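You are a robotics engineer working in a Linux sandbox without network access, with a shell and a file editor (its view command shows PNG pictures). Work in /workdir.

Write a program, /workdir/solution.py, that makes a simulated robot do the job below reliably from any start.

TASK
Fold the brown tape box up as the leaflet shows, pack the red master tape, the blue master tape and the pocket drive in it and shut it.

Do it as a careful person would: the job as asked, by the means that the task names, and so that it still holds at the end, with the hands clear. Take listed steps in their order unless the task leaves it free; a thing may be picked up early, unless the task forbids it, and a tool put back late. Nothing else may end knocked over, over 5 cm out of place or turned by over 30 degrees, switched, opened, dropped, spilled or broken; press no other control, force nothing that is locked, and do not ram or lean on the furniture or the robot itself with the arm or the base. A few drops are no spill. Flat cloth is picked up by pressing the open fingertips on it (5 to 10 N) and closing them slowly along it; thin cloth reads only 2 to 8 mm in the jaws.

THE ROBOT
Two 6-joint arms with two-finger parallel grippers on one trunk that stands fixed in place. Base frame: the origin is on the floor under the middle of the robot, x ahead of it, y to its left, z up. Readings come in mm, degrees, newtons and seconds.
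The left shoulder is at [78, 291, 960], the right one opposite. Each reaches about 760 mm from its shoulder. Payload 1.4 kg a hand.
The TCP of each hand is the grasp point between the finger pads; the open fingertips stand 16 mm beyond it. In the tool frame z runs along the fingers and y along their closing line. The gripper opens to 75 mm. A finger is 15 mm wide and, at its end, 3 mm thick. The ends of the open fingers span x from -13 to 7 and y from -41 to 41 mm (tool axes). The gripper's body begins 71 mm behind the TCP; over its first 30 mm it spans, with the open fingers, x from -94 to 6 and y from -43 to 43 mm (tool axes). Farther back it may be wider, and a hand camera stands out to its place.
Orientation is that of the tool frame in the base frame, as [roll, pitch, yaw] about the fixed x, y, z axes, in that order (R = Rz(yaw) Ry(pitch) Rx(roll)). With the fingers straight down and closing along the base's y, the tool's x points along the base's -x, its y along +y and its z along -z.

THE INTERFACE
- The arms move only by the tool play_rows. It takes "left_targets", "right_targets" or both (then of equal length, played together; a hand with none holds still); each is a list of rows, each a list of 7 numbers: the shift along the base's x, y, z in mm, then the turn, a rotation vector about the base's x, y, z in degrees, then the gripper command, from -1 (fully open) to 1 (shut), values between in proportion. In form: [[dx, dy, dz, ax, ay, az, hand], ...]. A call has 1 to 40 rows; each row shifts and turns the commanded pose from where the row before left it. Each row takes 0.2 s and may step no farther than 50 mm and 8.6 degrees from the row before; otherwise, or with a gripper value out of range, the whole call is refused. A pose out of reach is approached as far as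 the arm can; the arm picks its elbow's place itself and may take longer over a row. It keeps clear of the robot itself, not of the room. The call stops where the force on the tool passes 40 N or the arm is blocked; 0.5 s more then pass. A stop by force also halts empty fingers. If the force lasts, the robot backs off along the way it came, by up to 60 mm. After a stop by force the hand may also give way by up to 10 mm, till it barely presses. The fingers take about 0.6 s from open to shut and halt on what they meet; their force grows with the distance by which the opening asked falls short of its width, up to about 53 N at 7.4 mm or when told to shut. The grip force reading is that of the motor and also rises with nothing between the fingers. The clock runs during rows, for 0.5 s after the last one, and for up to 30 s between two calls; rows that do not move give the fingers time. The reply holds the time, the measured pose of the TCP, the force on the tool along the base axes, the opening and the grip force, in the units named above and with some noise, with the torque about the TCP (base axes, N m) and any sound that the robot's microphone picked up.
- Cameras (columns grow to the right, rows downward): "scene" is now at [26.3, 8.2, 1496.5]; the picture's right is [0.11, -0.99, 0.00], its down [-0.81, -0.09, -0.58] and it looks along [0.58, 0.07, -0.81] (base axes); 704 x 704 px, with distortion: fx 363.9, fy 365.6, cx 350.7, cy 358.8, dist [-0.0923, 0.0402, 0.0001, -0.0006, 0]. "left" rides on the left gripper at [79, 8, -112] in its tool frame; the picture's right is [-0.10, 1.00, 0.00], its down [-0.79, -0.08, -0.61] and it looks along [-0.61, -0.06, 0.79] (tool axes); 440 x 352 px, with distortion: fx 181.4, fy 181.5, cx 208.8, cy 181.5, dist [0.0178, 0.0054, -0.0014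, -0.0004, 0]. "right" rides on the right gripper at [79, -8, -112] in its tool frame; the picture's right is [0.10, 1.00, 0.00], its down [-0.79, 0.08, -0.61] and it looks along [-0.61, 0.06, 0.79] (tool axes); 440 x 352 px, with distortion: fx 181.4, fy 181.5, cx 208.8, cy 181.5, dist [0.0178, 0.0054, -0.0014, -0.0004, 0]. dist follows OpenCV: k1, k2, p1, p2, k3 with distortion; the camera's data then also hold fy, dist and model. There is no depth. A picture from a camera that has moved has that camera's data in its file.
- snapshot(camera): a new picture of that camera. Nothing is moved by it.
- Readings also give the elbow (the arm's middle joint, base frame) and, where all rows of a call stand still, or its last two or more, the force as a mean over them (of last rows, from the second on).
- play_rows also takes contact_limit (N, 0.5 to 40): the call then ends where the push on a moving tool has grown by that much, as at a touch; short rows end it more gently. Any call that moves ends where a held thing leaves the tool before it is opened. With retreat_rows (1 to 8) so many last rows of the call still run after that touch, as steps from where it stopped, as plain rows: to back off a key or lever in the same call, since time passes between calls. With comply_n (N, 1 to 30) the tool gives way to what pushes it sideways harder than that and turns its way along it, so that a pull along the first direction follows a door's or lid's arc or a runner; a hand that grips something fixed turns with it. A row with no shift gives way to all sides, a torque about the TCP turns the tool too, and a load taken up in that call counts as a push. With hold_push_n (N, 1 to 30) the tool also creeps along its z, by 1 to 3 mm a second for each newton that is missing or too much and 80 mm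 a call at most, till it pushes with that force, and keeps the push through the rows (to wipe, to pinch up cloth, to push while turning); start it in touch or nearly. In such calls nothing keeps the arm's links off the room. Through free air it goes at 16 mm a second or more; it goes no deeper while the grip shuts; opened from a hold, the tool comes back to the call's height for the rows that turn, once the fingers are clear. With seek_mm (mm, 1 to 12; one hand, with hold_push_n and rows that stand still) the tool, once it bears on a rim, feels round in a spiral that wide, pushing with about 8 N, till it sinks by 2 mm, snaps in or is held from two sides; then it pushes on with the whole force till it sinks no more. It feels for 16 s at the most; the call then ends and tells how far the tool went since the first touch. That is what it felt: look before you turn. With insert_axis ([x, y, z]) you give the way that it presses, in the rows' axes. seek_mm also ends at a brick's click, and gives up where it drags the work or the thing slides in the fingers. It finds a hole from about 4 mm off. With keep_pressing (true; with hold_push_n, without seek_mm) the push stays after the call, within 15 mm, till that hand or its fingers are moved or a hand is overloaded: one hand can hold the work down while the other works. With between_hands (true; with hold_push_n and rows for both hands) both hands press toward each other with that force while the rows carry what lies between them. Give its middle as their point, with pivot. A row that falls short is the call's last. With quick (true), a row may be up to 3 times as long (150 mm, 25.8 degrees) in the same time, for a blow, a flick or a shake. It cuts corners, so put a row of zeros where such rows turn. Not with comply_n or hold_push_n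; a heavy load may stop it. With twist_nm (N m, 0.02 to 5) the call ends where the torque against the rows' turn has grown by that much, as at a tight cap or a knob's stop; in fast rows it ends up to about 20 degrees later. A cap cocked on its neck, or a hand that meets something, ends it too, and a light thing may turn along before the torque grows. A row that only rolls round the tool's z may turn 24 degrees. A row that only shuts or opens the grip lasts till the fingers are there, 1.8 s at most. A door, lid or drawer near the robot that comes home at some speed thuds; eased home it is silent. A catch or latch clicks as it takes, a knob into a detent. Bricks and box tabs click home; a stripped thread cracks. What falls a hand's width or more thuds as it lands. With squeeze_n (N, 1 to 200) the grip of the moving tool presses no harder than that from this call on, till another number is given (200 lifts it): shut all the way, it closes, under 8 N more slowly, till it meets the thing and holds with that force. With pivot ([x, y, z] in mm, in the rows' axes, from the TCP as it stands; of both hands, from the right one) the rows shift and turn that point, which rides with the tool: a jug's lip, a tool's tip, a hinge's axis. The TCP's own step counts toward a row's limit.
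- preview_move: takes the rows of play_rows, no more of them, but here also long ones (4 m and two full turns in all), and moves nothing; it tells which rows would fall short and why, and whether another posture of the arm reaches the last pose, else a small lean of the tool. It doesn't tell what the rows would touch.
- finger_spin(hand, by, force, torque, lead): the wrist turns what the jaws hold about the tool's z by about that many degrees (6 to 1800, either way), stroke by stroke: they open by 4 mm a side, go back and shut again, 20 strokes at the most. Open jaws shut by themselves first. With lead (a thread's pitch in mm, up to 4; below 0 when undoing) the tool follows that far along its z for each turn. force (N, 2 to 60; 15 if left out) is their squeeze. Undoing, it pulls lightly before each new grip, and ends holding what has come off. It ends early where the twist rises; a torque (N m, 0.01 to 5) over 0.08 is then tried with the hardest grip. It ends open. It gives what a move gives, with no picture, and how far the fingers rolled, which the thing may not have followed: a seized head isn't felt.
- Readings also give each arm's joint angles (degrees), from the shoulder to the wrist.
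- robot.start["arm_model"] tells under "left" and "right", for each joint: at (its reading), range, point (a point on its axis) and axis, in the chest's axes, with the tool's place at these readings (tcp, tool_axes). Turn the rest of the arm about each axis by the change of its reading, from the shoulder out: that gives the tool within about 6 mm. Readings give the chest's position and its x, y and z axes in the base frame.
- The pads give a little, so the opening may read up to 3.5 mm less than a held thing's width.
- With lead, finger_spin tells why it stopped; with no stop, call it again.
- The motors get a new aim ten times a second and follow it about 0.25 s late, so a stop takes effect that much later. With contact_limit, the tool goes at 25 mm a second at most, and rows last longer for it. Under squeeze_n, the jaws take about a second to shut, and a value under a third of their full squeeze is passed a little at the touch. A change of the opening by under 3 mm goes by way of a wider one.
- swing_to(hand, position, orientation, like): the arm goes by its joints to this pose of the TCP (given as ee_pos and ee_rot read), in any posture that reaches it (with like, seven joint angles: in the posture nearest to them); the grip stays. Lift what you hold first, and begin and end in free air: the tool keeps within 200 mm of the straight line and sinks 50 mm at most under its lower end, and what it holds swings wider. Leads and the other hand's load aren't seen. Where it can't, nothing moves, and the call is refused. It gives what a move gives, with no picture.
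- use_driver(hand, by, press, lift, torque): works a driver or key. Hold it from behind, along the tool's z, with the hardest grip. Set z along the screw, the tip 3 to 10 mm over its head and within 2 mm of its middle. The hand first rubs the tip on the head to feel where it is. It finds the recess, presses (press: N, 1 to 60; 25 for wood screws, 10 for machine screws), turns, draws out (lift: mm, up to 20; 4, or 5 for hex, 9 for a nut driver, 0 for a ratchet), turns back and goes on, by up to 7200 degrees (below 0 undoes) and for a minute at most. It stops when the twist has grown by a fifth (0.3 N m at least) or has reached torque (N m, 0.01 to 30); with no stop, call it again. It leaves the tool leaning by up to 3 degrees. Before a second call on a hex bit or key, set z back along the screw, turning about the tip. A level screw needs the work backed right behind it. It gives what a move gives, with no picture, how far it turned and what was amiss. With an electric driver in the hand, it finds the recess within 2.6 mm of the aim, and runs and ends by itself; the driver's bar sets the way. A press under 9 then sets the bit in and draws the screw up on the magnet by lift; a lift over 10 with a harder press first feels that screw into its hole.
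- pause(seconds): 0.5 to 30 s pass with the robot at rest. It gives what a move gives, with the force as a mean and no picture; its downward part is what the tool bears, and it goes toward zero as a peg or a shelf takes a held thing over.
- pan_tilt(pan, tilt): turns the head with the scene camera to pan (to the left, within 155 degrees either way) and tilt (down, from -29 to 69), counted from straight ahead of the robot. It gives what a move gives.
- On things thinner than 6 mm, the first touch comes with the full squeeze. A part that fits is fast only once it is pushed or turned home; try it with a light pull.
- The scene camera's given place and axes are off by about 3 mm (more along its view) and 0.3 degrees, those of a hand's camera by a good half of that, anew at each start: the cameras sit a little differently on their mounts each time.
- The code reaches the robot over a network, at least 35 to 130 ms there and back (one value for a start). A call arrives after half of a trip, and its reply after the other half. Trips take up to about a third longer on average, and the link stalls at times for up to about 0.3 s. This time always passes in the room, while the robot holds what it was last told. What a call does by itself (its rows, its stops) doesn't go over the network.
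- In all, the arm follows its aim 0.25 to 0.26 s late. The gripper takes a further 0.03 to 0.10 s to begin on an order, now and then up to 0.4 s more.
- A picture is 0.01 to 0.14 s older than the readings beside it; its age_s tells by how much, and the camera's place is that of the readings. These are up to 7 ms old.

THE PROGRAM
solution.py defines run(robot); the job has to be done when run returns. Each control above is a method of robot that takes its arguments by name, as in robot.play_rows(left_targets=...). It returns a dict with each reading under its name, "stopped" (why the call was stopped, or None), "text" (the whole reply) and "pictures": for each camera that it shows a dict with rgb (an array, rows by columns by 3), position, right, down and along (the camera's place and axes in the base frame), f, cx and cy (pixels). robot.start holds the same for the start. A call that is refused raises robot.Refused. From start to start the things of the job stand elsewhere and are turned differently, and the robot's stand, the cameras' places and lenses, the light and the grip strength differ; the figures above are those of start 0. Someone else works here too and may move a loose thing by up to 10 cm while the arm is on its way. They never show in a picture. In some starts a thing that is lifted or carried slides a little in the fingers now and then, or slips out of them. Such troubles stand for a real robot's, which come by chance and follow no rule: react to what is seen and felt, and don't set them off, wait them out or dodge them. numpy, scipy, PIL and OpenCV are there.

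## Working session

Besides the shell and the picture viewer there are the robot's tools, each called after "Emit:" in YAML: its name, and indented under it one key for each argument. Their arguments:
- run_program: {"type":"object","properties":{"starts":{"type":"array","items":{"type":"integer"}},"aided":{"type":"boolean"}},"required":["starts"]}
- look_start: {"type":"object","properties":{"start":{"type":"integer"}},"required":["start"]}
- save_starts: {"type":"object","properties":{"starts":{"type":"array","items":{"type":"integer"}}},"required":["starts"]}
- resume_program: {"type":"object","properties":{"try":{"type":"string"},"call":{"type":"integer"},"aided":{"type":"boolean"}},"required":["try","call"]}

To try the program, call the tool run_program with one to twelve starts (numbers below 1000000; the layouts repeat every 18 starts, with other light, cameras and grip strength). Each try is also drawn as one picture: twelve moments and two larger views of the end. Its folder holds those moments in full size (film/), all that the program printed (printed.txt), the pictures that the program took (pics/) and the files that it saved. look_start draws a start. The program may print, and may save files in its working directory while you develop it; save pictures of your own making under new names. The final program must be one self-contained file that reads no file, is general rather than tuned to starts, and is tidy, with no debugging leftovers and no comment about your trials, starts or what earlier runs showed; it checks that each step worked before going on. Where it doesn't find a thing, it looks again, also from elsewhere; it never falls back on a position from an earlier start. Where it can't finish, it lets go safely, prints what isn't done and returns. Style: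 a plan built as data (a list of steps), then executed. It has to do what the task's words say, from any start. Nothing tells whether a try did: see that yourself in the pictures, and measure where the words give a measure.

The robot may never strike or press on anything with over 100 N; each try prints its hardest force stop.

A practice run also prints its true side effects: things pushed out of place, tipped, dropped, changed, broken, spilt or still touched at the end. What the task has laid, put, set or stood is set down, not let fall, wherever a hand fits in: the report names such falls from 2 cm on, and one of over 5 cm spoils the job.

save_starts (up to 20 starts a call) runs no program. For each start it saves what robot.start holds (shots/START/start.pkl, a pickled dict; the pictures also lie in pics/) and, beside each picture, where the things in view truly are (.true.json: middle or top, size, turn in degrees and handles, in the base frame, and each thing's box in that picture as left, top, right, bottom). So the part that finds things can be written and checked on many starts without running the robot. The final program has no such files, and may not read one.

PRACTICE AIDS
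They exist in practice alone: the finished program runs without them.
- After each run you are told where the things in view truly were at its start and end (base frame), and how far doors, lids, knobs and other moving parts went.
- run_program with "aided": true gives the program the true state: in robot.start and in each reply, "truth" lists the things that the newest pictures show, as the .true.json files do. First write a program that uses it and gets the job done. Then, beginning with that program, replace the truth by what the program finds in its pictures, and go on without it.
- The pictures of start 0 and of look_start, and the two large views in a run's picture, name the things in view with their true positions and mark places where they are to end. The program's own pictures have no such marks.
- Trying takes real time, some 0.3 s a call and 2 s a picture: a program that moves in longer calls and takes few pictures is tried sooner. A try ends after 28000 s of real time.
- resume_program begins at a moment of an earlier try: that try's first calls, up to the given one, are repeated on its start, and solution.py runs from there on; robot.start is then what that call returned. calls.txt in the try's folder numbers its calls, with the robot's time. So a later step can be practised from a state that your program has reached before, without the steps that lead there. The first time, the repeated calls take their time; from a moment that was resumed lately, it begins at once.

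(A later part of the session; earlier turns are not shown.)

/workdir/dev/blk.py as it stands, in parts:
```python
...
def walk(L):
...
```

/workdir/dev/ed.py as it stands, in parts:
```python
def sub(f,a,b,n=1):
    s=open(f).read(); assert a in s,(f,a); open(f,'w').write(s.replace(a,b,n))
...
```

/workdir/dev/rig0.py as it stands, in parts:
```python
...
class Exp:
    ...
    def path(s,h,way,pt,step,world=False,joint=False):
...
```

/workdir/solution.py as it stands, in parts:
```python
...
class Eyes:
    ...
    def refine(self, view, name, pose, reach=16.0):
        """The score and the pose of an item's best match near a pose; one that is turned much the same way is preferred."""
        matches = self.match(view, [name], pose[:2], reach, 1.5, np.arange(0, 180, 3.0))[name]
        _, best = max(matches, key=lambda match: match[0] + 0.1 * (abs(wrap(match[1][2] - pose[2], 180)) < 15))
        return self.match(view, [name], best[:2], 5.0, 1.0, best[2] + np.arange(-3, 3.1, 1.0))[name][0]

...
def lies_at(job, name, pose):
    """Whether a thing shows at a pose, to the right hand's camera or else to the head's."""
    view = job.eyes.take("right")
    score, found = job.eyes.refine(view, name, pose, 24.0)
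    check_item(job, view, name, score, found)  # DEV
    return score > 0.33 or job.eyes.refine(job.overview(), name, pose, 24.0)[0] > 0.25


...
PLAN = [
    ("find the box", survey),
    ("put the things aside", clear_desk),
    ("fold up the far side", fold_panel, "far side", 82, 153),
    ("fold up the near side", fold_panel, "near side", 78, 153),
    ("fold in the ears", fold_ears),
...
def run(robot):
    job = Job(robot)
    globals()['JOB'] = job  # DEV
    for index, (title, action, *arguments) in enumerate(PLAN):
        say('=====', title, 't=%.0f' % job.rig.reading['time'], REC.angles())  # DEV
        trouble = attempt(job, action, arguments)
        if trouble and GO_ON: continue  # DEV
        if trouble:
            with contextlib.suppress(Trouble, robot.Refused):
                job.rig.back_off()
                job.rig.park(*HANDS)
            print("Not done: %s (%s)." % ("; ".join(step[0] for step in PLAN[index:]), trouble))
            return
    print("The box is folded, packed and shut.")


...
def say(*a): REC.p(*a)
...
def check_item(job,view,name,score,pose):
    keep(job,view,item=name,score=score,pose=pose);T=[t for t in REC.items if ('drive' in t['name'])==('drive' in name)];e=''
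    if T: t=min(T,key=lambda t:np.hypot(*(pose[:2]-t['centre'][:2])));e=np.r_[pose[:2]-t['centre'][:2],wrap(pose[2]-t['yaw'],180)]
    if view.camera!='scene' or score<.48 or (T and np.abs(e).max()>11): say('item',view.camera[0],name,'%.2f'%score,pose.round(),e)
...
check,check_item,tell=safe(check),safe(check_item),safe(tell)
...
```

View /workdir/pics/a.png

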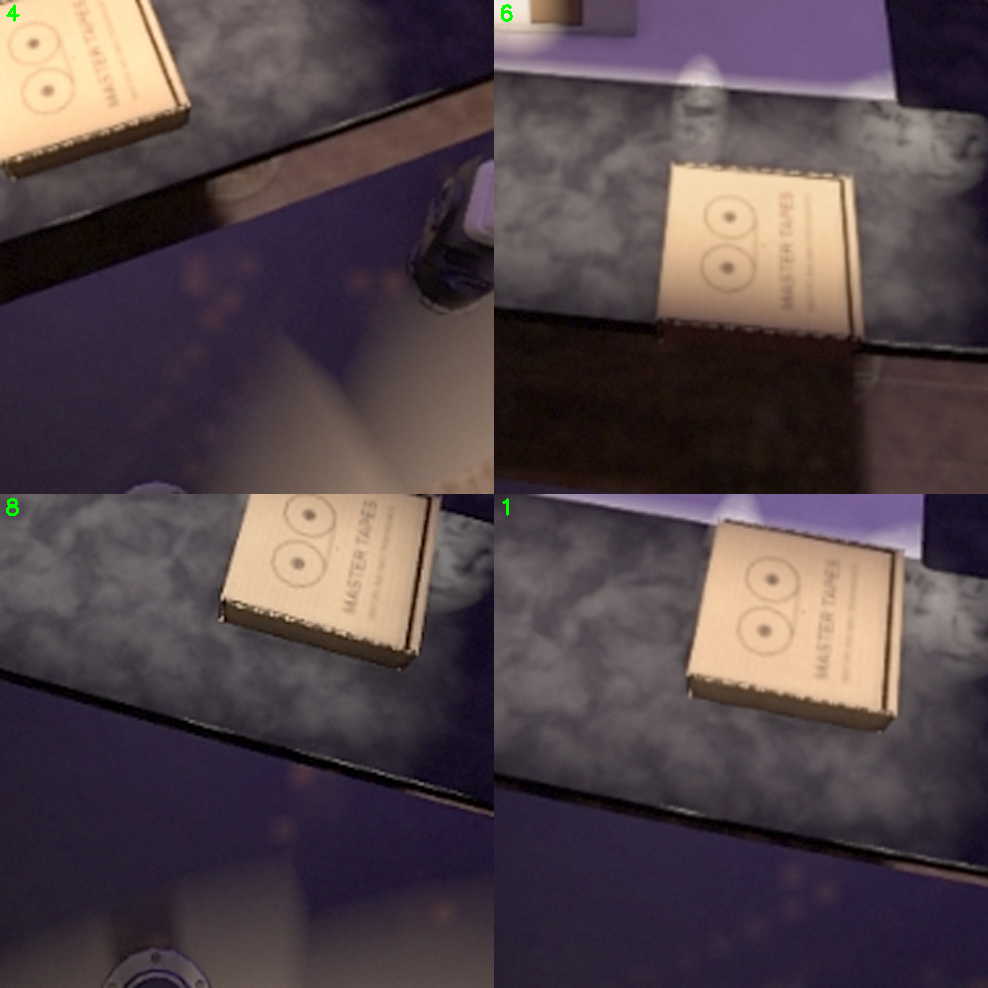

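```bash
cd /workdir; cp -r src /tmp/src_064; cat dev/tidy.py; python3 dev/tidy.py; wc solution.py; grep -n "DEV\|sabotage\|traceback\|REC\b\|JOB\b\|say(\|tell(\|truth\|open(\|pickle" solution.py; python3 - <<'E'
import ast,builtins
src=open('/workdir/solution.py').read(); t=ast.parse(src)
# unused locals / args, unused top-level names, unused attributes
for f in ast.walk(t):
    if isinstance(f,ast.FunctionDef):
        st={n.id for n in ast.walk(f) if isinstance(n,ast.Name) and isinstance(n.ctx,ast.Store)}|{a.arg for a in f.args.args}
        ld={n.id for n in ast.walk(f) if isinstance(n,ast.Name) and isinstance(n.ctx,ast.Load)}
        u=st-ld-{'_','self'}
        if u: print('unused in',f.name,u)
loads={n.id for n in ast.walk(t) if isinstance(n,ast.Name) and isinstance(n.ctx,ast.Load)}|{n.attr for n in ast.walk(t) if isinstance(n,ast.Attribute) and isinstance(n.ctx,ast.Load)}
for n in t.body:
    names=[n.name] if isinstance(n,(ast.FunctionDef,ast.ClassDef)) else [x.id for x in ast.walk(n) if isinstance(x,ast.Name) and isinstance(x.ctx,ast.Store) and x.id.isupper()] if isinstance(n,ast.Assign) else [a.asname or a.name for a in n.names] if isinstance(n,(ast.Import,ast.ImportFrom)) else []
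    if isinstance(n,ast.ClassDef): names+=[m.name for m in n.body if isinstance(m,ast.FunctionDef) and not m.name.startswith('__')]
    for x in names:
        if x not in loads: print('unused top',x)
print({n.attr for n in ast.walk(t) if isinstance(n,ast.Attribute) and isinstance(n.ctx,ast.Store)}-loads)
defined={n.id for n in ast.walk(t) if isinstance(n,ast.Name) and isinstance(n.ctx,ast.Store)}|{n.name for n in ast.walk(t) if isinstance(n,(ast.FunctionDef,ast.ClassDef))}|{a.arg for n in ast.walk(t) if isinstance(n,ast.arguments) for a in n.args+n.kwonlyargs+[x for x in (n.vararg,n.kwarg) if x]}|{a.asname or a.name for n in ast.walk(t) if isinstance(n,(ast.Import,ast.ImportFrom)) for a in n.names}|{n.name for n in ast.walk(t) if isinstance(n,ast.ExceptHandler)}|set(dir(builtins))
print('undefined',{n.id for n in ast.walk(t) if isinstance(n,ast.Name)}-defined)
print(max(map(len,src.split('\n'))))
E
```

```text
import glob,re,subprocess,ast
src=''.join(open(f).read() for f in sorted(glob.glob('/workdir/src/p[0-9]*.py')))
out=''.join(l for l in src.splitlines(True) if not l.rstrip().endswith('# DEV'))
ast.parse(out);open('/workdir/solution.py','w').write(out)
for w in ('say(','tell(','check(','check_item','keep(','REC','JOB','DEV','AIMS','GO_ON'): assert w not in out,w
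print(len(out.splitlines()),'lines; longest',max(map(len,out.splitlines())))
1995 lines; longest 163
  1995  12880 101820 solution.py
unused in lies_at {'found'}
unused in run {'title'}
unused top run
set()
undefined set()
163
```

```bash
cd /workdir; cat src/p3_box.py src/p4_eyes.py | grep -v "# DEV" | head -c 29900
```

```text
# ---------------------------------------------------------------- the box

CARD = 3.0


def mirrored(half):
    return half + [(-x, y) for x, y in half[::-1]]


def box_panels():
    """For each panel of the flat blank: its parent, a point and the axis of its crease, and its outline.

    The box's x runs across it, away from the robot; its y runs from the front wall to the lid.
    """
    panels = {}

    def add(name, parent, pivot, axis, outline):
        panels[name] = (parent, vec(*pivot, 0), vec(*axis, 0), np.array([(x, y, 0.0) for x, y in outline]))

    add("base", None, (0, 0), (1, 0), mirrored([(91.5, -97), (91.5, 96)]))
    add("front wall", "base", (0, -97), (-1, 0), mirrored([(93, -148), (93, -97)]))
    add("wall top", "front wall", (0, -148), (-1, 0), mirrored([(90, -154.5), (90, -148)]))
    add("inner wall", "wall top", (0, -154.5), (-1, 0),
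        mirrored([(32, -204.5), (33, -207.5), (67, -207.5), (68, -204.5), (87, -204.5), (89.5, -154.5)]))
    add("back wall", "base", (0, 96), (1, 0), mirrored([(92, 96), (92, 147)]))
    add("lid", "back wall", (0, 147), (1, 0), mirrored([(87.5, 147), (87.5, 331)]))
    add("flap", "lid", (0, 331), (1, 0), mirrored([(82, 331), (71, 371)]))
    for s, name in ((1, "far"), (-1, "near")):
        def sided(outline):
            return [(s * x, y) for x, y in outline][::s]
        add(name + " side", "base", (s * 91.5, 0), (0, -s), sided([(91.5, -93.5), (143, -93.5), (143, 93), (91.5, 93)]))
        add(name + " front ear", name + " side", (0, -93.5), (-1, 0),
            sided([(94.5, -154), (131.5, -154), (141.5, -134), (141.5, -93.5), (94.5, -93.5)]))
        add(name + " back ear", name + " side", (0, 93), (1, 0),
            sided([(94.5, 93), (141.1, 93), (141.1, 131.5), (131.3, 151), (94.5, 151)]))
        add(name + " wing", "lid", (s * 86.5, 0), (0, -s),
            sided([(86.5, 151), (104, 160), (119, 178), (130, 199), (130, 306), (86.5, 323)]))
    return panels


PANELS = box_panels()
CREASES = [name for name in PANELS if name != "base"]


def placed_panels(angles):
    """The frame of each panel's middle plane in the box's frame, for the angles of the creases."""
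    frames = {"base": Frame(Z * CARD / 2, np.eye(3))}
    for name, angle in zip(CREASES, angles):
        parent, pivot, axis, _ = PANELS[name]
        bend, above = turn(axis * angle), frames[parent]
        frames[name] = Frame(above.origin + above.axes @ (pivot - bend @ pivot), above.axes @ bend)
    return frames


def rim_points(name, step=6.0):
    """Points along a panel's outline, its direction at each, and whether they lie on the panel's crease."""
    parent, pivot, axis, outline = PANELS[name]
    points, directions = [], []
    for a, b in zip(outline, np.roll(outline, -1, 0)):
        length = np.linalg.norm(b - a)
        count = int(length / step)
        points += [a + (b - a) * (i + 0.5) / count for i in range(count)]
        directions += [(b - a) / length] * count
    return np.array(points), np.array(directions), np.linalg.norm(np.cross(points - pivot, axis), axis=1) < 0.1 * bool(parent)


def slab(name):
    """The planes that bound a panel, without its tabs."""
    corners = np.maximum(PANELS[name][3], vec(-999, -204.5, 0))
    return np.unique(ConvexHull(np.vstack([corners + Z * CARD / 2, corners - Z * CARD / 2])).equations.round(6), axis=0)


RIMS = {name: rim_points(name) for name in PANELS}
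SLABS = {name: slab(name) for name in PANELS}


def first_met(frames, eye, points):
    """The index of the first panel that the ray from an eye through each point meets; one past the last for none."""
    depths = np.full((len(frames) + 1, len(points)), 1e6)
    for depth, (name, frame) in zip(depths, frames.items()):
        planes = SLABS[name]
        rate = (points - eye) @ frame.axes @ planes[:, :3].T + 1e-9
        crossing = -(planes[:, :3] @ frame.local(eye) + planes[:, 3]) / rate
        enter, leave = np.where(rate < 0, crossing, 0).max(1), np.where(rate > 0, crossing, np.inf).min(1)
        depth[:] = np.where(enter < leave, enter, np.inf)
    return depths.argmin(0)


def on_table(pose):
    return Frame(vec(*pose[:2], TABLE), rz(pose[2]))


# ---------------------------------------------------------------- seeing

def gripper_parts(opening, laden):
    """Corners, in the tool frame, of convex pieces that cover a gripper and what it holds."""
    parts = [[(x, y, z) for x in (-94, 8) for y in (-49, 49) for z in (-69, -108)],
             [(x, y, z) for x in (-78, -10) for y in (-34, 34) for z in (-100, -160)]]
    if laden:
        parts.append([(x, y, z) for x in (-58, 58) for y in (-32, 32) for z in (4, 25)])
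    for s in (1, -1):
        levels = ((-6, 3, 4, 17), (-27, 4, 10, -10), (-78, 7, 26, -75))
        parts.append([(x, s * (opening / 2 + y), z) for low, high, thick, z in levels for x in (low, high) for y in (-1, thick)])
    return [np.array(part, float) for part in parts]


CUBE = np.array([(x, y, z) for x in (-1, 1) for y in (-1, 1) for z in (-1, 1)], float)


class View:
    """A picture, with the arms' readings at its time."""

    def __init__(self, camera, picture, rig):
        self.camera, self.picture = camera, picture
        self.rgb = picture["rgb"].astype(np.float32)
        self.joints = {hand: rig.joints(hand) for hand in HANDS}
        self.openings = {hand: rig.width(hand) for hand in HANDS}
        self.laden = {hand: rig.laden(hand) for hand in HANDS}
        u, _, vt = np.linalg.svd(np.stack([picture[name] for name in ("right", "down", "along")], 1))
        self.given = Frame(picture["position"], u @ vt)
        self.brown = cv2.GaussianBlur(self.rgb[..., 0] - 0.55 * self.rgb[..., 2], (0, 0), 0.7)
        self.green = cv2.GaussianBlur(0.6 * self.rgb[..., 1], (0, 0), 0.7)
        self.light = cv2.GaussianBlur(self.rgb[..., 0], (0, 0), 2.0) + 25

    def pixels(self, points):
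        """Where points, given in the camera's frame, show."""
        p = self.picture
        depth = np.maximum(points[..., 2], 8.0)
        x, y = points[..., 0] / depth, points[..., 1] / depth
        k1, k2, p1, p2, _ = p["dist"]
        r = np.minimum(x * x + y * y, 2.5)
        scale = 1 + k1 * r + k2 * r * r
        return np.stack([p["f"] * (x * scale + 2 * p1 * x * y + p2 * (r + 2 * x * x)) + p["cx"],
                         p["fy"] * (y * scale + p1 * (r + 2 * y * y) + 2 * p2 * x * y) + p["cy"]], -1)

    def blank_mask(self):
        return np.zeros(self.rgb.shape[:2], np.uint8)

    def paint(self, mask, points):
        """Fills the convex hull of points, given in the camera's frame."""
        points = points[points[:, 2] > 8]
        if len(points) > 2:
            hull = cv2.convexHull(np.round(np.clip(self.pixels(points), -4000, 4000) * 4).astype(np.int32))
            cv2.fillConvexPoly(mask, hull, 1, shift=2)


def sample(image, pixels, order=1, outside=0.0):
    return map_coordinates(image, [pixels[..., 1], pixels[..., 0]], order=order, cval=outside)


class Outline:
    """Points on the box's edges in a view, for a camera pose in the box's frame and the creases' angles.

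    Edges show where card ends, and where a standing panel borders on a level one, which is lit better.
    Their normals point away from the brighter side.
    """

    def __init__(self, view, camera, angles, hidden):
        self.view, self.hidden, frames, found = view, hidden, placed_panels(angles), []
        facing = [np.sign(frame.local(camera.origin)[2]) for frame in frames.values()]
        lit = np.array([side * frame.axes[2, 2] for side, frame in zip(facing, frames.values())] + [0.0])
        for index, (name, frame) in enumerate(frames.items()):
            points, directions, on_crease = RIMS[name]
            across = np.cross(directions, points - frame.local(camera.origin)) * -facing[index]
            across /= np.linalg.norm(across, axis=1)[:, None]
            outward = np.sign(across[:, 2])
            outer_face = np.where(outward * frame.axes[2, 2] < -0.7, -outward, outward)
            for inner, face in [(0, outer_face), (1, np.full(len(points), facing[index]))][:1 + int(lit[index] < 0.5)]:
                shift = np.outer(face, Z) + np.cross(Z, directions) * (on_crease & (face > 0))[:, None]
                found.append(np.column_stack([np.tile((index, inner), (len(points), 1)), points + shift * CARD / 2, directions, across]))
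        found = np.vstack(found)
        self.panel, self.inner, self.points, self.directions = found[:, 0].astype(int), found[:, 1] > 0, found[:, 2:5], found[:, 5:8]
        places, across = self.in_box(angles, self.points), self.in_box(angles, found[:, 8:], 0)
        self.at, depth = view.pixels(camera.local(places)), camera.local(places)[:, 2]
        along, beside = (view.pixels(camera.local(places + step)) - self.at for step in (self.in_box(angles, self.directions, 0), across))
        scale = np.linalg.norm(along, axis=1) + 1e-9
        self.normals = along[:, ::-1] * vec(1, -1) / scale[:, None]
        pixels_per_mm = (beside * self.normals).sum(1) + 1e-9
        self.normals *= (np.sign(pixels_per_mm) * (1 - 2 * self.inner))[:, None]
        self.weights = np.minimum(1.0, 1.5 * scale)
        keep = (depth > 40) & (scale > 0.1)
        for reach in (-3.0, 3.0):
            keep &= sample(hidden, self.at + reach * self.normals, 0, 1) == 0
        for reach in (3.0, 5.0, -2.0):
            met = first_met(frames, camera.origin, (places + across * (reach / np.abs(pixels_per_mm))[:, None])[keep])
            if reach > 0:
                keep[keep] = np.where(self.inner[keep], lit[met] > 0.9, met == len(frames))
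            else:
                keep[keep] = ~self.inner[keep] | (met == self.panel[keep])
        for name in ("panel", "inner", "points", "directions", "at", "normals", "weights"):
            setattr(self, name, getattr(self, name)[keep])
        # Points of several panels that fall on one edge count once.
        apart = self.at - self.at[:, None]
        across, along = (np.abs((apart * way[:, None]).sum(2)) for way in (self.normals, self.normals[:, ::-1] * vec(1, -1)))
        self.weights /= ((across < 1.5) & (along < 3 * scale[keep, None])).sum(1)

    def in_box(self, angles, vectors, are_points=1):
        frames = list(placed_panels(angles).values())
        axes, origins = np.array([f.axes for f in frames]), np.array([f.origin for f in frames])
        return np.einsum("nij,nj->ni", axes[self.panel], vectors) + are_points * origins[self.panel]

    def pixels(self, camera, angles):
        return self.view.pixels(camera.local(self.in_box(angles, self.points)))

    def profiles(self, reach):
        """How sharp an edge there is, from 0 to 1, at each half pixel along each point's normal."""
        offsets = np.arange(-reach - 1, reach + 1.1, 0.5)
        pixels = self.at[:, None] + self.normals[:, None] * offsets[:, None]
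        level = np.where(self.inner[:, None], sample(self.view.green, pixels), sample(self.view.brown, pixels))
        clear = sample(self.hidden, pixels, 0, 1) == 0
        drop = (level[:, :-4] - level[:, 4:]) * clear[:, :-4] * clear[:, 4:]
        return offsets[2:-2], drop, np.tanh(np.maximum(drop, 0) / (0.16 * sample(self.view.light, pixels[:, 2:-2], outside=25)))

    def edges(self, reach):
        """For each point, how far along its normal the nearest edge lies, and how much that counts."""
        offsets, drop, sharp = self.profiles(reach + 1)
        peak = np.clip((np.maximum(drop, 0) * np.exp(-0.5 * (offsets / reach) ** 2)).argmax(1), 1, len(offsets) - 2)
        before, best, after = (drop[np.arange(len(peak)), peak + k] for k in (-1, 0, 1))
        between = np.clip(0.5 * (before - after) / np.minimum(before - 2 * best + after, -1e-6), -1, 1)
        return offsets[peak] + 0.5 * between, self.weights * sharp[np.arange(len(peak)), peak] ** 2

    def crosswise(self, angles):
        """For each point, how much its edge runs across the box rather than along it."""
        return np.clip(2 - 2 * self.in_box(angles, self.directions, 0)[:, 1] ** 2, 0, 1)

    def support(self, reach=1.5):
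        """For each point, how well the picture shows an edge there."""
        return self.profiles(reach)[2].max(1) if len(self.at) else np.zeros(0)


ITEMS = {"pocket drive": (96.0, 50.0), "red tape": (80.0, 58.0), "blue tape": (80.0, 58.0)}
THICK = 16.0
MAT_DEPTH = 320.0

POSE, ANGLES = slice(0, 3), slice(3, 17)
ARM = {"left": slice(17, 29), "right": slice(29, 41)}
MOUNT = {"left": slice(41, 47), "right": slice(47, 53), "scene": slice(53, 59)}
STATES, UNKNOWNS = 59, 21
ARM_SPREAD = vec(1.0, 1.0, 1.2, 2.5, 2.0, 2.0, 0.08, 0.15, 0.4, 14, 10, 8)


class Eyes:
    """A Kalman filter over the box's pose, its creases, and the errors of the arms and cameras."""

    def __init__(self, rig):
        self.rig, self.state, spread = rig, np.zeros(STATES), np.full(STATES, 0.02)
        for hand in HANDS:
            self.state[ARM[hand]][6:9] = 0.03, 0.25, 0.5
            spread[ARM[hand]] = ARM_SPREAD
            spread[MOUNT[hand]] = 1.3, 1.3, 1.8, 0.17, 0.17, 0.17
            rig.errors[hand] = self.state[ARM[hand]]
        spread[MOUNT["scene"]] = 2.5, 2.5, 3.5, 0.25, 0.25, 0.25
        self.covariance = np.diag(spread ** 2)
        self.pinned, self.random = set(), np.random.default_rng(0)

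    @property
    def pose(self):
        return self.state[POSE].copy()

    @property
    def box(self):
        return on_table(self.pose)

    def angle(self, crease):
        return self.state[ANGLES][CREASES.index(crease)]

    def expect(self, index, value, spread):
        self.state[index] = value
        self.covariance[index, :] = self.covariance[:, index] = 0
        self.covariance[index, index] = spread ** 2

    def folded(self, crease, angle, spread=3.0):
        self.expect(ANGLES.start + CREASES.index(crease), angle, spread)

    def pin(self, crease, angle):
        """The crease is locked at an angle for good."""
        self.folded(crease, angle, 0.3)
        self.pinned.add(crease)

    def moved(self, pose=None, spread=4.0):
        """The box was touched, or put at a pose."""
        if pose is not None:
            self.state[POSE] = pose
        self.covariance[POSE, POSE] += np.diag(vec(spread, spread, spread / 3) ** 2)

    def doubt(self, amount, camera):
        """Lets the box's pose and its folded creases drift by some share of their range, and a camera's arm a little."""
        self.moved(spread=12 * amount)
        loose = [abs(self.angle(crease)) > 2 and crease not in self.pinned for crease in CREASES]
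        self.covariance[ANGLES, ANGLES] += np.diag(vec(*loose) * (7 * amount) ** 2)
        if camera in HANDS:
            self.covariance[ARM[camera], ARM[camera]] += np.diag((0.04 * ARM_SPREAD) ** 2)

    def take(self, camera):
        self.rig.wait(0.5)
        return View(camera, self.rig.robot.snapshot(camera=camera)["pictures"][camera], self.rig)

    def camera(self, view, state=None):
        """Where a view's camera truly is."""
        state = self.state if state is None else state
        frame = view.given
        if view.camera in HANDS:
            q = view.joints[view.camera]
            read, true = Frame(*forward(view.camera, q)[:2]), Frame(*true_pose(view.camera, q, state[ARM[view.camera]]))
            mount = frame.seen_from(read)
            frame = Frame(true.at(*mount.origin), true.axes @ mount.axes)
        return frame.nudged(state[MOUNT[view.camera]])

    def hidden(self, view):
        """The part of a view that the robot itself covers."""
        mask, camera = view.blank_mask(), self.camera(view)
        if view.camera == "scene":
            view.paint(mask, camera.local(np.array([(x, y, 960) for x in (-40, 130) for y in np.linspace(-360, 360, 7)])))
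        for hand in HANDS:
            errors = self.state[ARM[hand]]
            tcp, axes, joints, _ = forward(hand, bent(hand, view.joints[hand], errors))
            tool = Frame(tcp + errors[9:12], axes).seen_from(camera)
            parts = gripper_parts(view.openings[hand], view.laden[hand])
            if hand != view.camera:
                parts.append(np.vstack([vec(85, 0, -118) + 28 * CUBE, vec(-10, 0, -135) + 14 * CUBE]))
                for a, b, radius in zip(joints[1:4], joints[2:5], (48, 42, 42)):
                    ends = camera.local(np.array([a, b]) + errors[9:12])
                    view.paint(mask, np.vstack([end + radius * CUBE for end in np.linspace(*ends, 4)]))
            for part in parts:
                view.paint(mask, tool.world(part))
        return cv2.dilate(mask, np.ones((5, 5), np.uint8))

    def outline(self, view, angles=None):
        return Outline(view, self.camera(view).seen_from(self.box), self.state[ANGLES] if angles is None else angles,
                       self.hidden(view))

    def trust_head(self):
        """Takes the head's camera as the reference from now on."""
        for index in range(MOUNT["scene"].start, MOUNT["scene"].stop):
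            self.expect(index, self.state[index], 0.01)

    def fit(self, view, guesses=({},), poses=(), least=0.45):
        """Fits the box's silhouette to a view, for each guess at the angles of creases; says whether the box was found.

        It is sought near its last pose and near the given ones; least is the share of its edges that has to show.
        """
        hidden, trials, before = self.hidden(view), [], (self.state.copy(), self.covariance.copy())
        for pose in [(), *poses]:
            for guess in guesses:
                for index, (value, spread) in enumerate(zip(pose, (8.0, 8.0, 3.0))):
                    self.expect(index, value, spread)
                for crease, angle in guess.items():
                    self.folded(crease, angle, 4.0 if crease == "front wall" else 8.5)
                trials.append(self.trial(view, hidden, least))
                self.state[:], self.covariance = before[0], before[1].copy()
        _, state, covariance = max(trials, key=lambda trial: trial[0])
        if state is None:
            return False
        self.state[:], self.covariance = state, covariance
        return True

    def trial(self, view, hidden, least):
        """The score of the best silhouette near the expected one, and the filter's state and covariance with it."""
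        failure = -np.inf, None, None
        seen = lambda state: self.camera(view, state).seen_from(on_table(state[POSE]))
        camera, angles = seen(self.state), self.state[ANGLES].copy()
        # The unknowns: a nudge of the camera, changes of the angles, and how far blur shifts all edges.
        link = np.zeros((UNKNOWNS, STATES))
        for i, step in enumerate(0.01 * np.eye(STATES)):
            other = seen(self.state + step).seen_from(camera)
            link[:6, i] = np.r_[other.origin, turn_of(other.axes)] / 0.01
        link[6:-1, ANGLES] = np.eye(len(CREASES))
        jitter = vec(0.6, 0.6, 0.6, 0.25, 0.25, 0.25) * (0.25 if view.camera == "scene" else 1.0)
        prior = link @ self.covariance @ link.T + np.diag(np.r_[jitter, np.zeros(len(CREASES)), 0.4] ** 2)
        firmness, change = np.linalg.inv(prior), np.zeros(UNKNOWNS)
        for reach in (None, 6.0, 4.0, 2.5, 2.0):
            outline = Outline(view, camera.nudged(change), angles + change[6:-1], hidden)
            if len(outline.at) < 25:
                return failure
            shift = lambda c: ((outline.pixels(camera.nudged(c), angles + c[6:-1]) - outline.at) * outline.normals).sum(1) + c[-1]
            slopes = np.stack([(shift(change + 0.05 * e) - change[-1]) / 0.05 for e in np.eye(UNKNOWNS)], 1)
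            if reach is None:
                change = self.search(outline, slopes, prior)
                continue
            edge, trust = outline.edges(reach)
            step = np.zeros(UNKNOWNS)
            for _ in range(6):
                weights = 0.6 * trust / (1 + ((edge - change[-1] - slopes @ step) / (0.35 * reach)) ** 2) ** 2
                information = slopes.T @ (slopes * weights[:, None]) + firmness
                step = np.linalg.solve(information, slopes.T @ (weights * (edge - change[-1])) - firmness @ change)
            change = change + step
        outline = Outline(view, camera.nudged(change), angles + change[6:-1], hidden)
        support, surprise = outline.support(), change @ firmness @ change
        crosswise = outline.crosswise(angles + change[6:-1])
        shares = [(share @ support + 2) / (share.sum() + 2) for share in outline.weights * np.array([crosswise, 1 - crosswise])]
        if min(shares) < least or np.mean(shares) < least + 0.1 or surprise > 80:
            return failure
        gain = self.covariance @ link.T @ firmness
        return (outline.weights @ (support - 0.45) - 0.2 * surprise, self.state + gain @ change,
                self.covariance - gain @ (prior - np.linalg.inv(information)) @ gain.T)

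    def search(self, outline, slopes, prior):
        """The change, among those that the prior allows, that lays the most points on edges."""
        reach = float(np.clip(np.ceil(3 * np.sqrt(np.einsum("ij,jk,ik->i", slopes, prior, slopes)).max()), 4, 45))
        offsets, _, sharp = outline.profiles(reach)
        root, middle, spread = np.linalg.cholesky(prior), np.zeros(UNKNOWNS), 1.3 * np.eye(UNKNOWNS)
        for blur in np.geomspace(reach / 6, 0.8, 7):
            soft = cv2.GaussianBlur(cv2.dilate(sharp, np.ones((1, 2 * int(blur) + 1))), (0, 1), 2 * blur) * outline.weights[:, None]
            trials = middle + self.random.normal(size=(1200, UNKNOWNS)) @ spread.T
            index = np.clip(np.round((trials @ (slopes @ root).T - offsets[0]) * 2), 0, len(offsets) - 1).astype(int)
            scores = soft[np.arange(len(soft)), index].sum(1) - 0.3 * (trials ** 2).sum(1)
            best = trials[np.argsort(-scores)[:60]]
            middle, spread = best.mean(0), np.linalg.cholesky(1.3 * np.cov(best.T) + 1e-4 * np.eye(UNKNOWNS))
        return root @ middle

    def overhead(self, view, image, frame, count, pitch, height):
        """An image of a view, redrawn as from above at a height, count cells to each side of a frame's origin."""
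        line = pitch * np.arange(-count, count + 1, dtype=np.float32)
        plane = frame.seen_from(self.camera(view))
        origin, axes = plane.at(0, 0, height).astype(np.float32), plane.axes.astype(np.float32)
        pixels = view.pixels(origin + line[:, None, None] * axes[:, 0] + line[:, None] * axes[:, 1]).astype(np.float32)
        return cv2.remap(image, pixels, None, cv2.INTER_LINEAR)

    def match(self, view, names, centre, reach, pitch, yaws):
        """For each named item, the scores and the poses of its best matches near a centre.

        Colour counts only in the head's view, since labels glare in the hands' views; there the word on the drive helps.
        """
        clipped = 4 * np.maximum(view.rgb - 235, 0) * (view.camera == "scene")
        image = np.dstack([np.log(view.rgb + clipped + 20), 1 - self.hidden(view)]).astype(np.float32)
        cells, margin = int(reach / pitch), int(64 / pitch)
        line, best = pitch * np.arange(-cells - margin, cells + margin + 1), {name: [] for name in names}
        size = lambda length: 2 * int(length / pitch / 2) + 1
        step = max(1, int(round((2.5 if view.camera == "scene" else 1.5) / pitch)))

        def at(plane, x, y):
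            i, j = (margin + int(round(d / pitch)) for d in (x, y))
            return plane[i:i + 2 * cells + 1, j:j + 2 * cells + 1]
        for yaw in yaws:
            frame = on_table((*centre, yaw))
            eye = frame.local(self.camera(view).origin)
            foot, top = (self.overhead(view, image, frame, cells + margin, pitch, height) for height in (0, THICK))
            edges = {}
            for axis in (0, 1):
                sharp = []
                for plane in (foot, top):
                    smooth = cv2.blur(plane, (size(20), 1) if axis == 0 else (1, size(20)))
                    ahead, behind = np.roll(smooth, step, axis), np.roll(smooth, -step, axis)
                    change = cv2.transform(cv2.absdiff(ahead, behind), np.array([[1, 1, 1, 0]], np.float32))
                    sharp.append(np.where(ahead[..., 3] + behind[..., 3] > 1.9, change / (change + 0.25), 0.3))
                for sign in (1, -1):
                    faces_eye = np.expand_dims(sign * (eye[axis] - line) > 0, 1 - axis)
                    edges[axis, sign] = np.where(faces_eye, *sharp)
            patch = cv2.blur(top, (size(12), size(50)))
            label, body = at(patch, 0, 14), at(patch, 0, -14)
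            lighter = (label[..., :3].sum(-1) > body[..., :3].sum(-1))[..., None]
            label, body = np.where(lighter, label, body), np.where(lighter, body, label)
            tint, yellow = body[..., 0] - body[..., 1] - label[..., 0] + label[..., 1], body[..., 1] - body[..., 2]
            strip = cv2.blur(top[..., 1], (size(4), size(32)))
            lettering = np.minimum(at(strip, 0, 10), at(strip, 0, -10)) - at(strip, 0, 0)
            glare = at(cv2.blur((top[..., 1] > np.log(250)).astype(np.float32), (size(40), size(80))), 0, 0) > 0.15
            lettering = np.maximum(lettering, np.where(glare, 0.03, -0.01))
            colours = {"pocket drive": np.minimum(0.03 + 2 * lettering, label[..., 2] - np.log(72)),
                       "red tape": np.minimum(tint, body[..., 0] - body[..., 1] - 0.2 - np.maximum(yellow - 0.1, 0)),
                       "blue tape": np.minimum(0.1 - tint, body[..., 2] - body[..., 0] - 0.2)}
            strokes = np.abs(np.roll(top[..., 1], 1, 0) - np.roll(top[..., 1], -1, 0)) * (top[..., 3] > 0.95)
            strokes = strokes / (strokes + 0.1 * pitch)
            word, beside, beyond = (cv2.blur(strokes, (size(across), size(along))) for across, along in ((12, 50), (6, 50), (12, 8)))
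            word = at(word, 0, 0) - (at(beside, 0, 12) + at(beside, 0, -12) + at(beyond, 38, 0) + at(beyond, -38, 0)) / 4
            x, y = (line[margin:-margin] + (frame.origin @ frame.axes)[axis] for axis in (0, 1))
            unlikely = np.maximum(0.8 - np.minimum(label[..., 3], body[..., 3]), 0) + np.maximum(np.hypot(x[:, None], y) - 780, 0) / 300
            for name in names:
                sides = []
                for (axis, sign), edge in edges.items():
                    out, along = ITEMS[name][axis] / 2, ITEMS[name][1 - axis] / 2 - 12
                    spots = np.linspace(-along, along, 2 + 2 * axis)
                    sides.append(sum(at(edge, *(sign * out, spot)[::1 - 2 * axis]) - 0.5 * at(edge, *(sign * (out + 10), spot)[::1 - 2 * axis])
                                     for spot in spots) / len(spots))
                score = (sum(sides) / 4 + np.minimum.reduce(sides)) / 2 - unlikely
                if view.camera == "scene":
                    score += 2 * np.minimum(colours[name] - 0.15, 0)
                elif name == "pocket drive":
                    score += 0.7 * np.maximum(word - 0.1, 0)
                for _ in range(3):
                    cell = np.array(np.unravel_index(score.argmax(), score.shape))
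                    best[name].append((float(score.max()), vec(*frame.at(*(pitch * (cell - cells)))[:2], yaw)))
                    score = cv2.circle(score, (int(cell[1]), int(cell[0])), int(40 / pitch), -9.0, -1)
        return {name: sorted(found, key=lambda match: -match[0]) for name, found in best.items()}

    def refine(self, view, name, pose, reach=16.0):
        """The score and the pose of an item's best match near a pose; one that is turned much the same way is preferred."""
        matches = self.match(view, [name], pose[:2], reach, 1.5, np.arange(0, 180, 3.0))[name]
        _, best = max(matches, key=lambda match: match[0] + 0.1 * (abs(wrap(match[1][2] - pose[2], 180)) < 15))
        return self.match(view, [name], best[:2], 5.0, 1.0, best[2] + np.arange(-3, 3.1, 1.0))[name][0]

    def items(self, view, names, known, misled):
        """The scores and poses of the named items in a view of the desk, given where they were and where they proved not to be."""
        matches, found = self.match(view, names, vec(500, -170), 380, 2.5, np.arange(0, 180, 6.0)), {}
        near = lambda pose, places, reach: any(np.linalg.norm(pose[:2] - place[:2]) < reach for place in places)
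        packed = [pose for name, pose in known.items() if name not in names and name != self.rig.carrying]
        for name in sorted(names, key=lambda name: "tape" not in name):
            def merit(match):
                score, pose = match
                return (score + 0.1 * near(pose, [known[name]] if name in known else [], 20) - 0.2 * near(pose, misled[name], 20)
                        - near(pose, packed + [other for _, other in found.values()], 46))
            found[name] = self.refine(view, name, max(matches[name], key=merit)[1])
        return found

    def locate(self, view, guesses):
        """Searches the whole desk for the box, as it is now folded."""
        middle, cells, pitch, margin = vec(440, 130), 75, 4.0, 110
        image = self.overhead(view, np.dstack([view.brown, view.light, 1 - self.hidden(view)]), on_table((*middle, 0)),
                              cells + margin, pitch, CARD)
        brown, clear = cv2.GaussianBlur(image[..., 0], (0, 0), 1.0), cv2.erode(image[..., 2], np.ones((5, 5)))
        slope = np.stack(np.gradient(brown), -1) * (clear / (0.05 * image[..., 1] + 1e-3))[..., None]
        ways = [np.tanh(-slope @ vec(cosd(a), sind(a))).astype(np.float32) for a in range(0, 360, 15)]
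        camera, matches = self.camera(view), []
        rows = columns = 2 * cells + 1
        for yaw in np.arange(-60, 61, 2.0):
            box = on_table((*middle, yaw))
            outline = Outline(view, camera.seen_from(box), self.state[ANGLES], view.blank_mask())
            rays = box.world(outline.in_box(self.state[ANGLES], outline.points)[~outline.inner]) - camera.origin
            spots = camera.origin + 
```

```bash
cd /workdir; cat dev/ed.py; python3 - <<'E'
import sys; sys.path.insert(0,'dev')
from ed import *
sub(I,"""    score, found = job.eyes.refine(view, name, pose, 24.0)
    check_item(job, view, name, score, found)  # DEV
    return score > 0.33 or""","""    check_item(job, view, name, *job.eyes.refine(view, name, pose, 24.0))  # DEV
    return job.eyes.refine(view, name, pose, 24.0)[0] > 0.33 or""")
sub(P,"for index, (title, action, *arguments) in enumerate(PLAN):","for index, (_, action, *arguments) in enumerate(PLAN):")
sub(P,"say('=====', title,","say('=====', PLAN[index][0],")
s=open(C).read()
open(C,'w').write('''"""Folds a roll-end card box from its flat blank, packs two tapes and a drive in it and shuts it.

The box, its creases and the errors of the soft arms are tracked by fitting a model of the blank to the pictures.
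PLAN, at the end, lists the steps; each one looks whether it has worked and is tried again if not.
"""
'''+s)
E
python3 dev/tidy.py; head -12 solution.py; sed -n '/^def lies_at/,/^$/p' solution.py; ls pics | head -50
```

```text
def sub(f,a,b,n=1):
    s=open(f).read(); assert a in s,(f,a); open(f,'w').write(s.replace(a,b,n))
def between(f,a,b,new):
    s=open(f).read(); i=s.index(a); j=s.index(b,i) if b else len(s); open(f,'w').write(s[:i]+new+s[j:])
S='/workdir/src/';C=S+'p1_core.py';R=S+'p2_rig.py';B=S+'p3_box.py';Ey=S+'p4_eyes.py';J=S+'p5_job.py';F=S+'p6_fold.py';I=S+'p7_items.py';L=S+'p8_lid.py';P=S+'p9_plan.py';D=S+'zz_dev.py'
1999 lines; longest 163
"""Folds a roll-end card box from its flat blank, packs two tapes and a drive in it and shuts it.

The box, its creases and the errors of the soft arms are tracked by fitting a model of the blank to the pictures.
PLAN, at the end, lists the steps; each one looks whether it has worked and is tried again if not.
"""
import contextlib
import copy
import itertools
import re

import numpy as np
import cv2
def lies_at(job, name, pose):
    """Whether a thing shows at a pose, to the right hand's camera or else to the head's."""
    view = job.eyes.take("right")
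    return job.eyes.refine(view, name, pose, 24.0)[0] > 0.33 or job.eyes.refine(job.overview(), name, pose, 24.0)[0] > 0.25

a.png
b.png
c.png
m0.png
m1.png
```

Emit:
run_program:
  starts: [180,181,182,183,184,185,186,187,188,189,190,191]

```text
start 180: the program ran to its end; ended at 1368 s after 703 calls; force stops 2, the hardest at 40 N; side effects: none; picture: runs/065_start180/film.png
truly, at the start (base frame, mm): brown tape box middle [473.0, 196.0, 751.0], turned -17.0 degrees; master tape middle [379.0, -229.0, 758.0], turned -100.0 degrees; brown tape box inside top [474.0, 197.0, 753.0], turned -17.0 degrees; master tape middle [735.0, -82.0, 758.0], turned -60.0 degrees; pocket drive middle [519.0, -97.0, 758.0], turned 22.0 degrees; brown tape box left front ear middle [325.0, 113.0, 751.0], turned to -0.0 degrees (shut 90.0, open 0.0); brown tape box left side middle [361.0, 230.0, 751.0], turned to 0.0 degrees (shut 90.0, open 0.0); brown tape box front wall middle [437.0, 79.0, 751.0], turned to -0.0 degrees (shut 90.0, open 0.0); brown tape box wall top middle [428.0, 51.0, 751.0], turned to 0.0 degrees (shut 90.0, open 0.0); brown tape box inner wall middle [420.0, 24.0, 751.0], turned to 0.0 degrees (shut 90.0, open 0.0); brown tape box left back ear middle [398.0, 347.0, 751.0], turned to 0.0 degrees (shut 90.0, open 0.0); brown tape box right front ear middle [548.0, 44.0, 751.0], turned to -0.0 degrees (shut 90.0, open 0.0); brown tape box back wall middle [509.0, 312.0, 751.0], turned to -0.0 degrees (shut 90.0, open 0.0); brown tape box right side middle [585.0, 161.0, 751.0], turned to 0.0 degrees (shut 90.0, open 0.0); brown tape box right back ear middle [621.0, 277.0, 751.0], turned to 0.0 degrees (shut 90.0, open 0.0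); brown tape box left lid wing middle [443.0, 459.0, 751.0], turned to 0.0 degrees (shut 90.0, open 0.0)
truly, at the end (base frame, mm): brown tape box middle [395.0, -65.0, 751.0], turned 0.0 degrees; master tape middle [430.0, -99.0, 761.0], turned -91.0 degrees; brown tape box inside top [395.0, -64.0, 753.0], turned 0.0 degrees; master tape middle [354.0, -99.0, 761.0], turned 89.0 degrees; pocket drive middle [387.0, -15.0, 761.0], turned -2.0 degrees; brown tape box wall top middle [395.0, -159.0, 803.0], turned to 88.8 degrees (shut 90.0, open 0.0); brown tape box front wall middle [395.0, -162.0, 777.0], turned to 89.4 degrees (shut 90.0, open 0.0); brown tape box inner wall middle [395.0, -155.0, 778.0], turned to 90.4 degrees (shut 90.0, open 0.0); brown tape box lid flap middle [395.0, -151.0, 776.0], turned to 85.7 degrees (shut 90.0, open 0.0)
truly, parts that move: brown tape box left front ear turns from 90 (shut) to 0 (open) degrees: -0 at the start, -5.9 to 151.4 on the way, 89.6 at the end; brown tape box left side turns from 90 (shut) to 0 (open) degrees: 0 at the start, 0 to 136.7 on the way, 90.4 at the end; brown tape box front wall turns from 90 (shut) to 0 (open) degrees: -0 at the start, -2.5 to 90.8 on the way, 89.4 at the end; brown tape box wall top turns from 90 (shut) to 0 (open) degrees: 0 at the start, -0.2 to 98.5 on the way, 88.8 at the end; brown tape box inner wall turns from 90 (shut) to 0 (open) degrees: 0 at the start, 0 to 110.4 on the way, 90.4 at the end; brown tape box left back ear turns from 90 (shut) to 0 (open) degrees: 0 at the start, -5.5 to 164.1 on the way, 92.3 at the end; brown tape box right front ear turns from 90 (shut) to 0 (open) degrees: -0 at the start, -27.3 to 149.8 on the way, 89.6 at the end; brown tape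 box back wall turns from 90 (shut) to 0 (open) degrees: -0 at the start, -2.4 to 90.5 on the way, 87.6 at the end
The box is folded, packed and shut.

start 181: the program ran to its end; ended at 1246 s after 612 calls; force stops 2, the hardest at 40 N; side effects: none; picture: runs/065_start181/film.png
truly, at the start (base frame, mm): brown tape box middle [331.0, 238.0, 751.0], turned -1.0 degrees; master tape middle [309.0, -217.0, 758.0], turned -99.0 degrees; brown tape box inside top [331.0, 239.0, 753.0], turned -1.0 degrees; master tape middle [509.0, -84.0, 758.0], turned -125.0 degrees; pocket drive middle [659.0, -80.0, 758.0], turned -162.0 degrees; brown tape box front wall middle [328.0, 115.0, 751.0], turned to -0.0 degrees (shut 90.0, open 0.0); brown tape box wall top middle [328.0, 87.0, 751.0], turned to -0.0 degrees (shut 90.0, open 0.0); brown tape box inner wall middle [327.0, 58.0, 751.0], turned to 0.0 degrees (shut 90.0, open 0.0); brown tape box left front ear middle [211.0, 118.0, 751.0], turned to -0.0 degrees (shut 90.0, open 0.0); brown tape box right front ear middle [445.0, 112.0, 751.0], turned to -0.0 degrees (shut 90.0, open 0.0); brown tape box left side middle [214.0, 241.0, 751.0], turned to 0.0 degrees (shut 90.0, open 0.0); brown tape box right side middle [448.0, 235.0, 751.0], turned to 0.0 degrees (shut 90.0, open 0.0); brown tape box back wall middle [334.0, 360.0, 751.0], turned to -0.0 degrees (shut 90.0, open 0.0); brown tape box left back ear middle [217.0, 362.0, 751.0], turned to 0.0 degrees (shut 90.0, open 0.0); brown tape box right back ear middle [451.0, 357.0, 751.0], turned to 0.0 degrees (shut 90.0, open 0.0); brown tape box lid middle [337.0, 477.0, 751.0], turned to 0.0 degrees (shut 90.0, open 0.0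)
truly, at the end (base frame, mm): brown tape box middle [401.0, -68.0, 751.0], turned 0.0 degrees; master tape middle [436.0, -100.0, 761.0], turned -92.0 degrees; brown tape box inside top [401.0, -67.0, 753.0], turned 0.0 degrees; master tape middle [360.0, -96.0, 761.0], turned -90.0 degrees; pocket drive middle [393.0, -17.0, 761.0], turned 180.0 degrees; brown tape box wall top middle [401.0, -162.0, 802.0], turned to 91.0 degrees (shut 90.0, open 0.0); brown tape box front wall middle [401.0, -165.0, 777.0], turned to 89.4 degrees (shut 90.0, open 0.0); brown tape box inner wall middle [401.0, -158.0, 777.0], turned to 88.2 degrees (shut 90.0, open 0.0); brown tape box lid flap middle [401.0, -154.0, 775.0], turned to 85.5 degrees (shut 90.0, open 0.0)
truly, parts that move: brown tape box front wall turns from 90 (shut) to 0 (open) degrees: -0 at the start, -1.1 to 91.2 on the way, 89.4 at the end; brown tape box wall top turns from 90 (shut) to 0 (open) degrees: -0 at the start, -0.2 to 98.2 on the way, 91 at the end; brown tape box inner wall turns from 90 (shut) to 0 (open) degrees: 0 at the start, -0.1 to 109.9 on the way, 88.2 at the end; brown tape box left front ear turns from 90 (shut) to 0 (open) degrees: -0 at the start, -5.3 to 151.1 on the way, 89.6 at the end; brown tape box right front ear turns from 90 (shut) to 0 (open) degrees: -0 at the start, -19.8 to 152.4 on the way, 89.6 at the end; brown tape box left side turns from 90 (shut) to 0 (open) degrees: 0 at the start, 0 to 137 on the way, 90.1 at the end; brown tape box right side turns from 90 (shut) to 0 (open) degrees: 0 at the start, 0 to 145.1 on the way, 89.6 at the end; brown tape box back wall turns from 90 (shut) to 0 (open) degrees: -0 at the start, -1.6 to 90.5 on the way, 87.7 at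 the end
The box is folded, packed and shut.

start 182: the program ran to its end; ended at 1201 s after 600 calls; force stops 0; side effects: none; picture: runs/065_start182/film.png
truly, at the start (base frame, mm): brown tape box middle [396.0, 18.0, 751.0], turned 31.0 degrees; master tape middle [401.0, -340.0, 758.0], turned -48.0 degrees; brown tape box inside top [395.0, 19.0, 753.0], turned 31.0 degrees; master tape middle [438.0, -197.0, 761.0], turned -91.0 degrees; pocket drive middle [609.0, -185.0, 758.0], turned 33.0 degrees; brown tape box left back ear middle [234.0, 63.0, 751.0], turned to 0.0 degrees (shut 90.0, open 0.0); brown tape box left side middle [295.0, -42.0, 751.0], turned to 0.0 degrees (shut 90.0, open 0.0); brown tape box back wall middle [334.0, 123.0, 751.0], turned to -0.0 degrees (shut 90.0, open 0.0); brown tape box left lid wing middle [180.0, 172.0, 751.0], turned to 0.0 degrees (shut 90.0, open 0.0); brown tape box lid middle [274.0, 224.0, 751.0], turned to 0.0 degrees (shut 90.0, open 0.0); brown tape box left front ear middle [358.0, -147.0, 751.0], turned to 0.0 degrees (shut 90.0, open 0.0); brown tape box front wall middle [459.0, -87.0, 752.0], turned to 0.0 degrees (shut 90.0, open 0.0); brown tape box right back ear middle [435.0, 182.0, 751.0], turned to 0.0 degrees (shut 90.0, open 0.0); brown tape box right side middle [497.0, 78.0, 752.0], turned to -0.0 degrees (shut 90.0, open 0.0); brown tape box wall top middle [473.0, -112.0, 752.0], turned to -0.0 degrees (shut 90.0, open 0.0); brown tape box right lid wing middle [365.0, 281.0, 751.0], turned to 0.0 degrees (shut 90.0, open 0.0)
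truly, at the end (base frame, mm): brown tape box middle [405.0, -65.0, 751.0], turned 0.0 degrees; master tape middle [442.0, -101.0, 761.0], turned 90.0 degrees; brown tape box inside top [405.0, -64.0, 753.0], turned 0.0 degrees; master tape middle [365.0, -102.0, 761.0], turned 90.0 degrees; pocket drive middle [401.0, -15.0, 761.0], turned 0.0 degrees; brown tape box wall top middle [404.0, -159.0, 803.0], turned to 86.9 degrees (shut 90.0, open 0.0); brown tape box front wall middle [404.0, -162.0, 777.0], turned to 89.4 degrees (shut 90.0, open 0.0); brown tape box inner wall middle [404.0, -155.0, 778.0], turned to 92.2 degrees (shut 90.0, open 0.0); brown tape box lid flap middle [404.0, -151.0, 775.0], turned to 85.4 degrees (shut 90.0, open 0.0); brown tape box right front ear middle [467.0, -159.0, 777.0], turned to 89.6 degrees (shut 90.0, open 0.0); brown tape box left side middle [313.0, -65.0, 777.0], turned to 89.8 degrees (shut 90.0, open 0.0); brown tape box left lid wing middle [318.0, -61.0, 779.0], turned to 91.5 degrees (shut 90.0, open 0.0)
truly, parts that move: brown tape box left back ear turns from 90 (shut) to 0 (open) degrees: 0 at the start, -18.2 to 164.1 on the way, 92.6 at the end; brown tape box left side turns from 90 (shut) to 0 (open) degrees: 0 at the start, 0 to 144.2 on the way, 89.8 at the end; brown tape box back wall turns from 90 (shut) to 0 (open) degrees: -0 at the start, -0.9 to 1.8 on the way, 0 at the end; brown tape box left lid wing turns from 90 (shut) to 0 (open) degrees: 0 at the start, 0 to 161 on the way, 91.5 at the end; brown tape box lid turns from 90 (shut) to 0 (open) degrees: 0 at the start, -0.9 to 94.4 on the way, 94.3 at the end; brown tape box left front ear turns from 90 (shut) to 0 (open) degrees: 0 at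 the start, -18.1 to 152 on the way, 89.6 at the end; brown tape box front wall turns from 90 (shut) to 0 (open) degrees: 0 at the start, -6.3 to 91.3 on the way, 89.4 at the end; brown tape box right back ear turns from 90 (shut) to 0 (open) degrees: 0 at the start, -25 to 145.4 on the way, 82.9 at the end
The box is folded, packed and shut.

start 183: the program ran to its end; ended at 1169 s after 600 calls; force stops 1, the hardest at 40 N; side effects: none; picture: runs/065_start183/film.png
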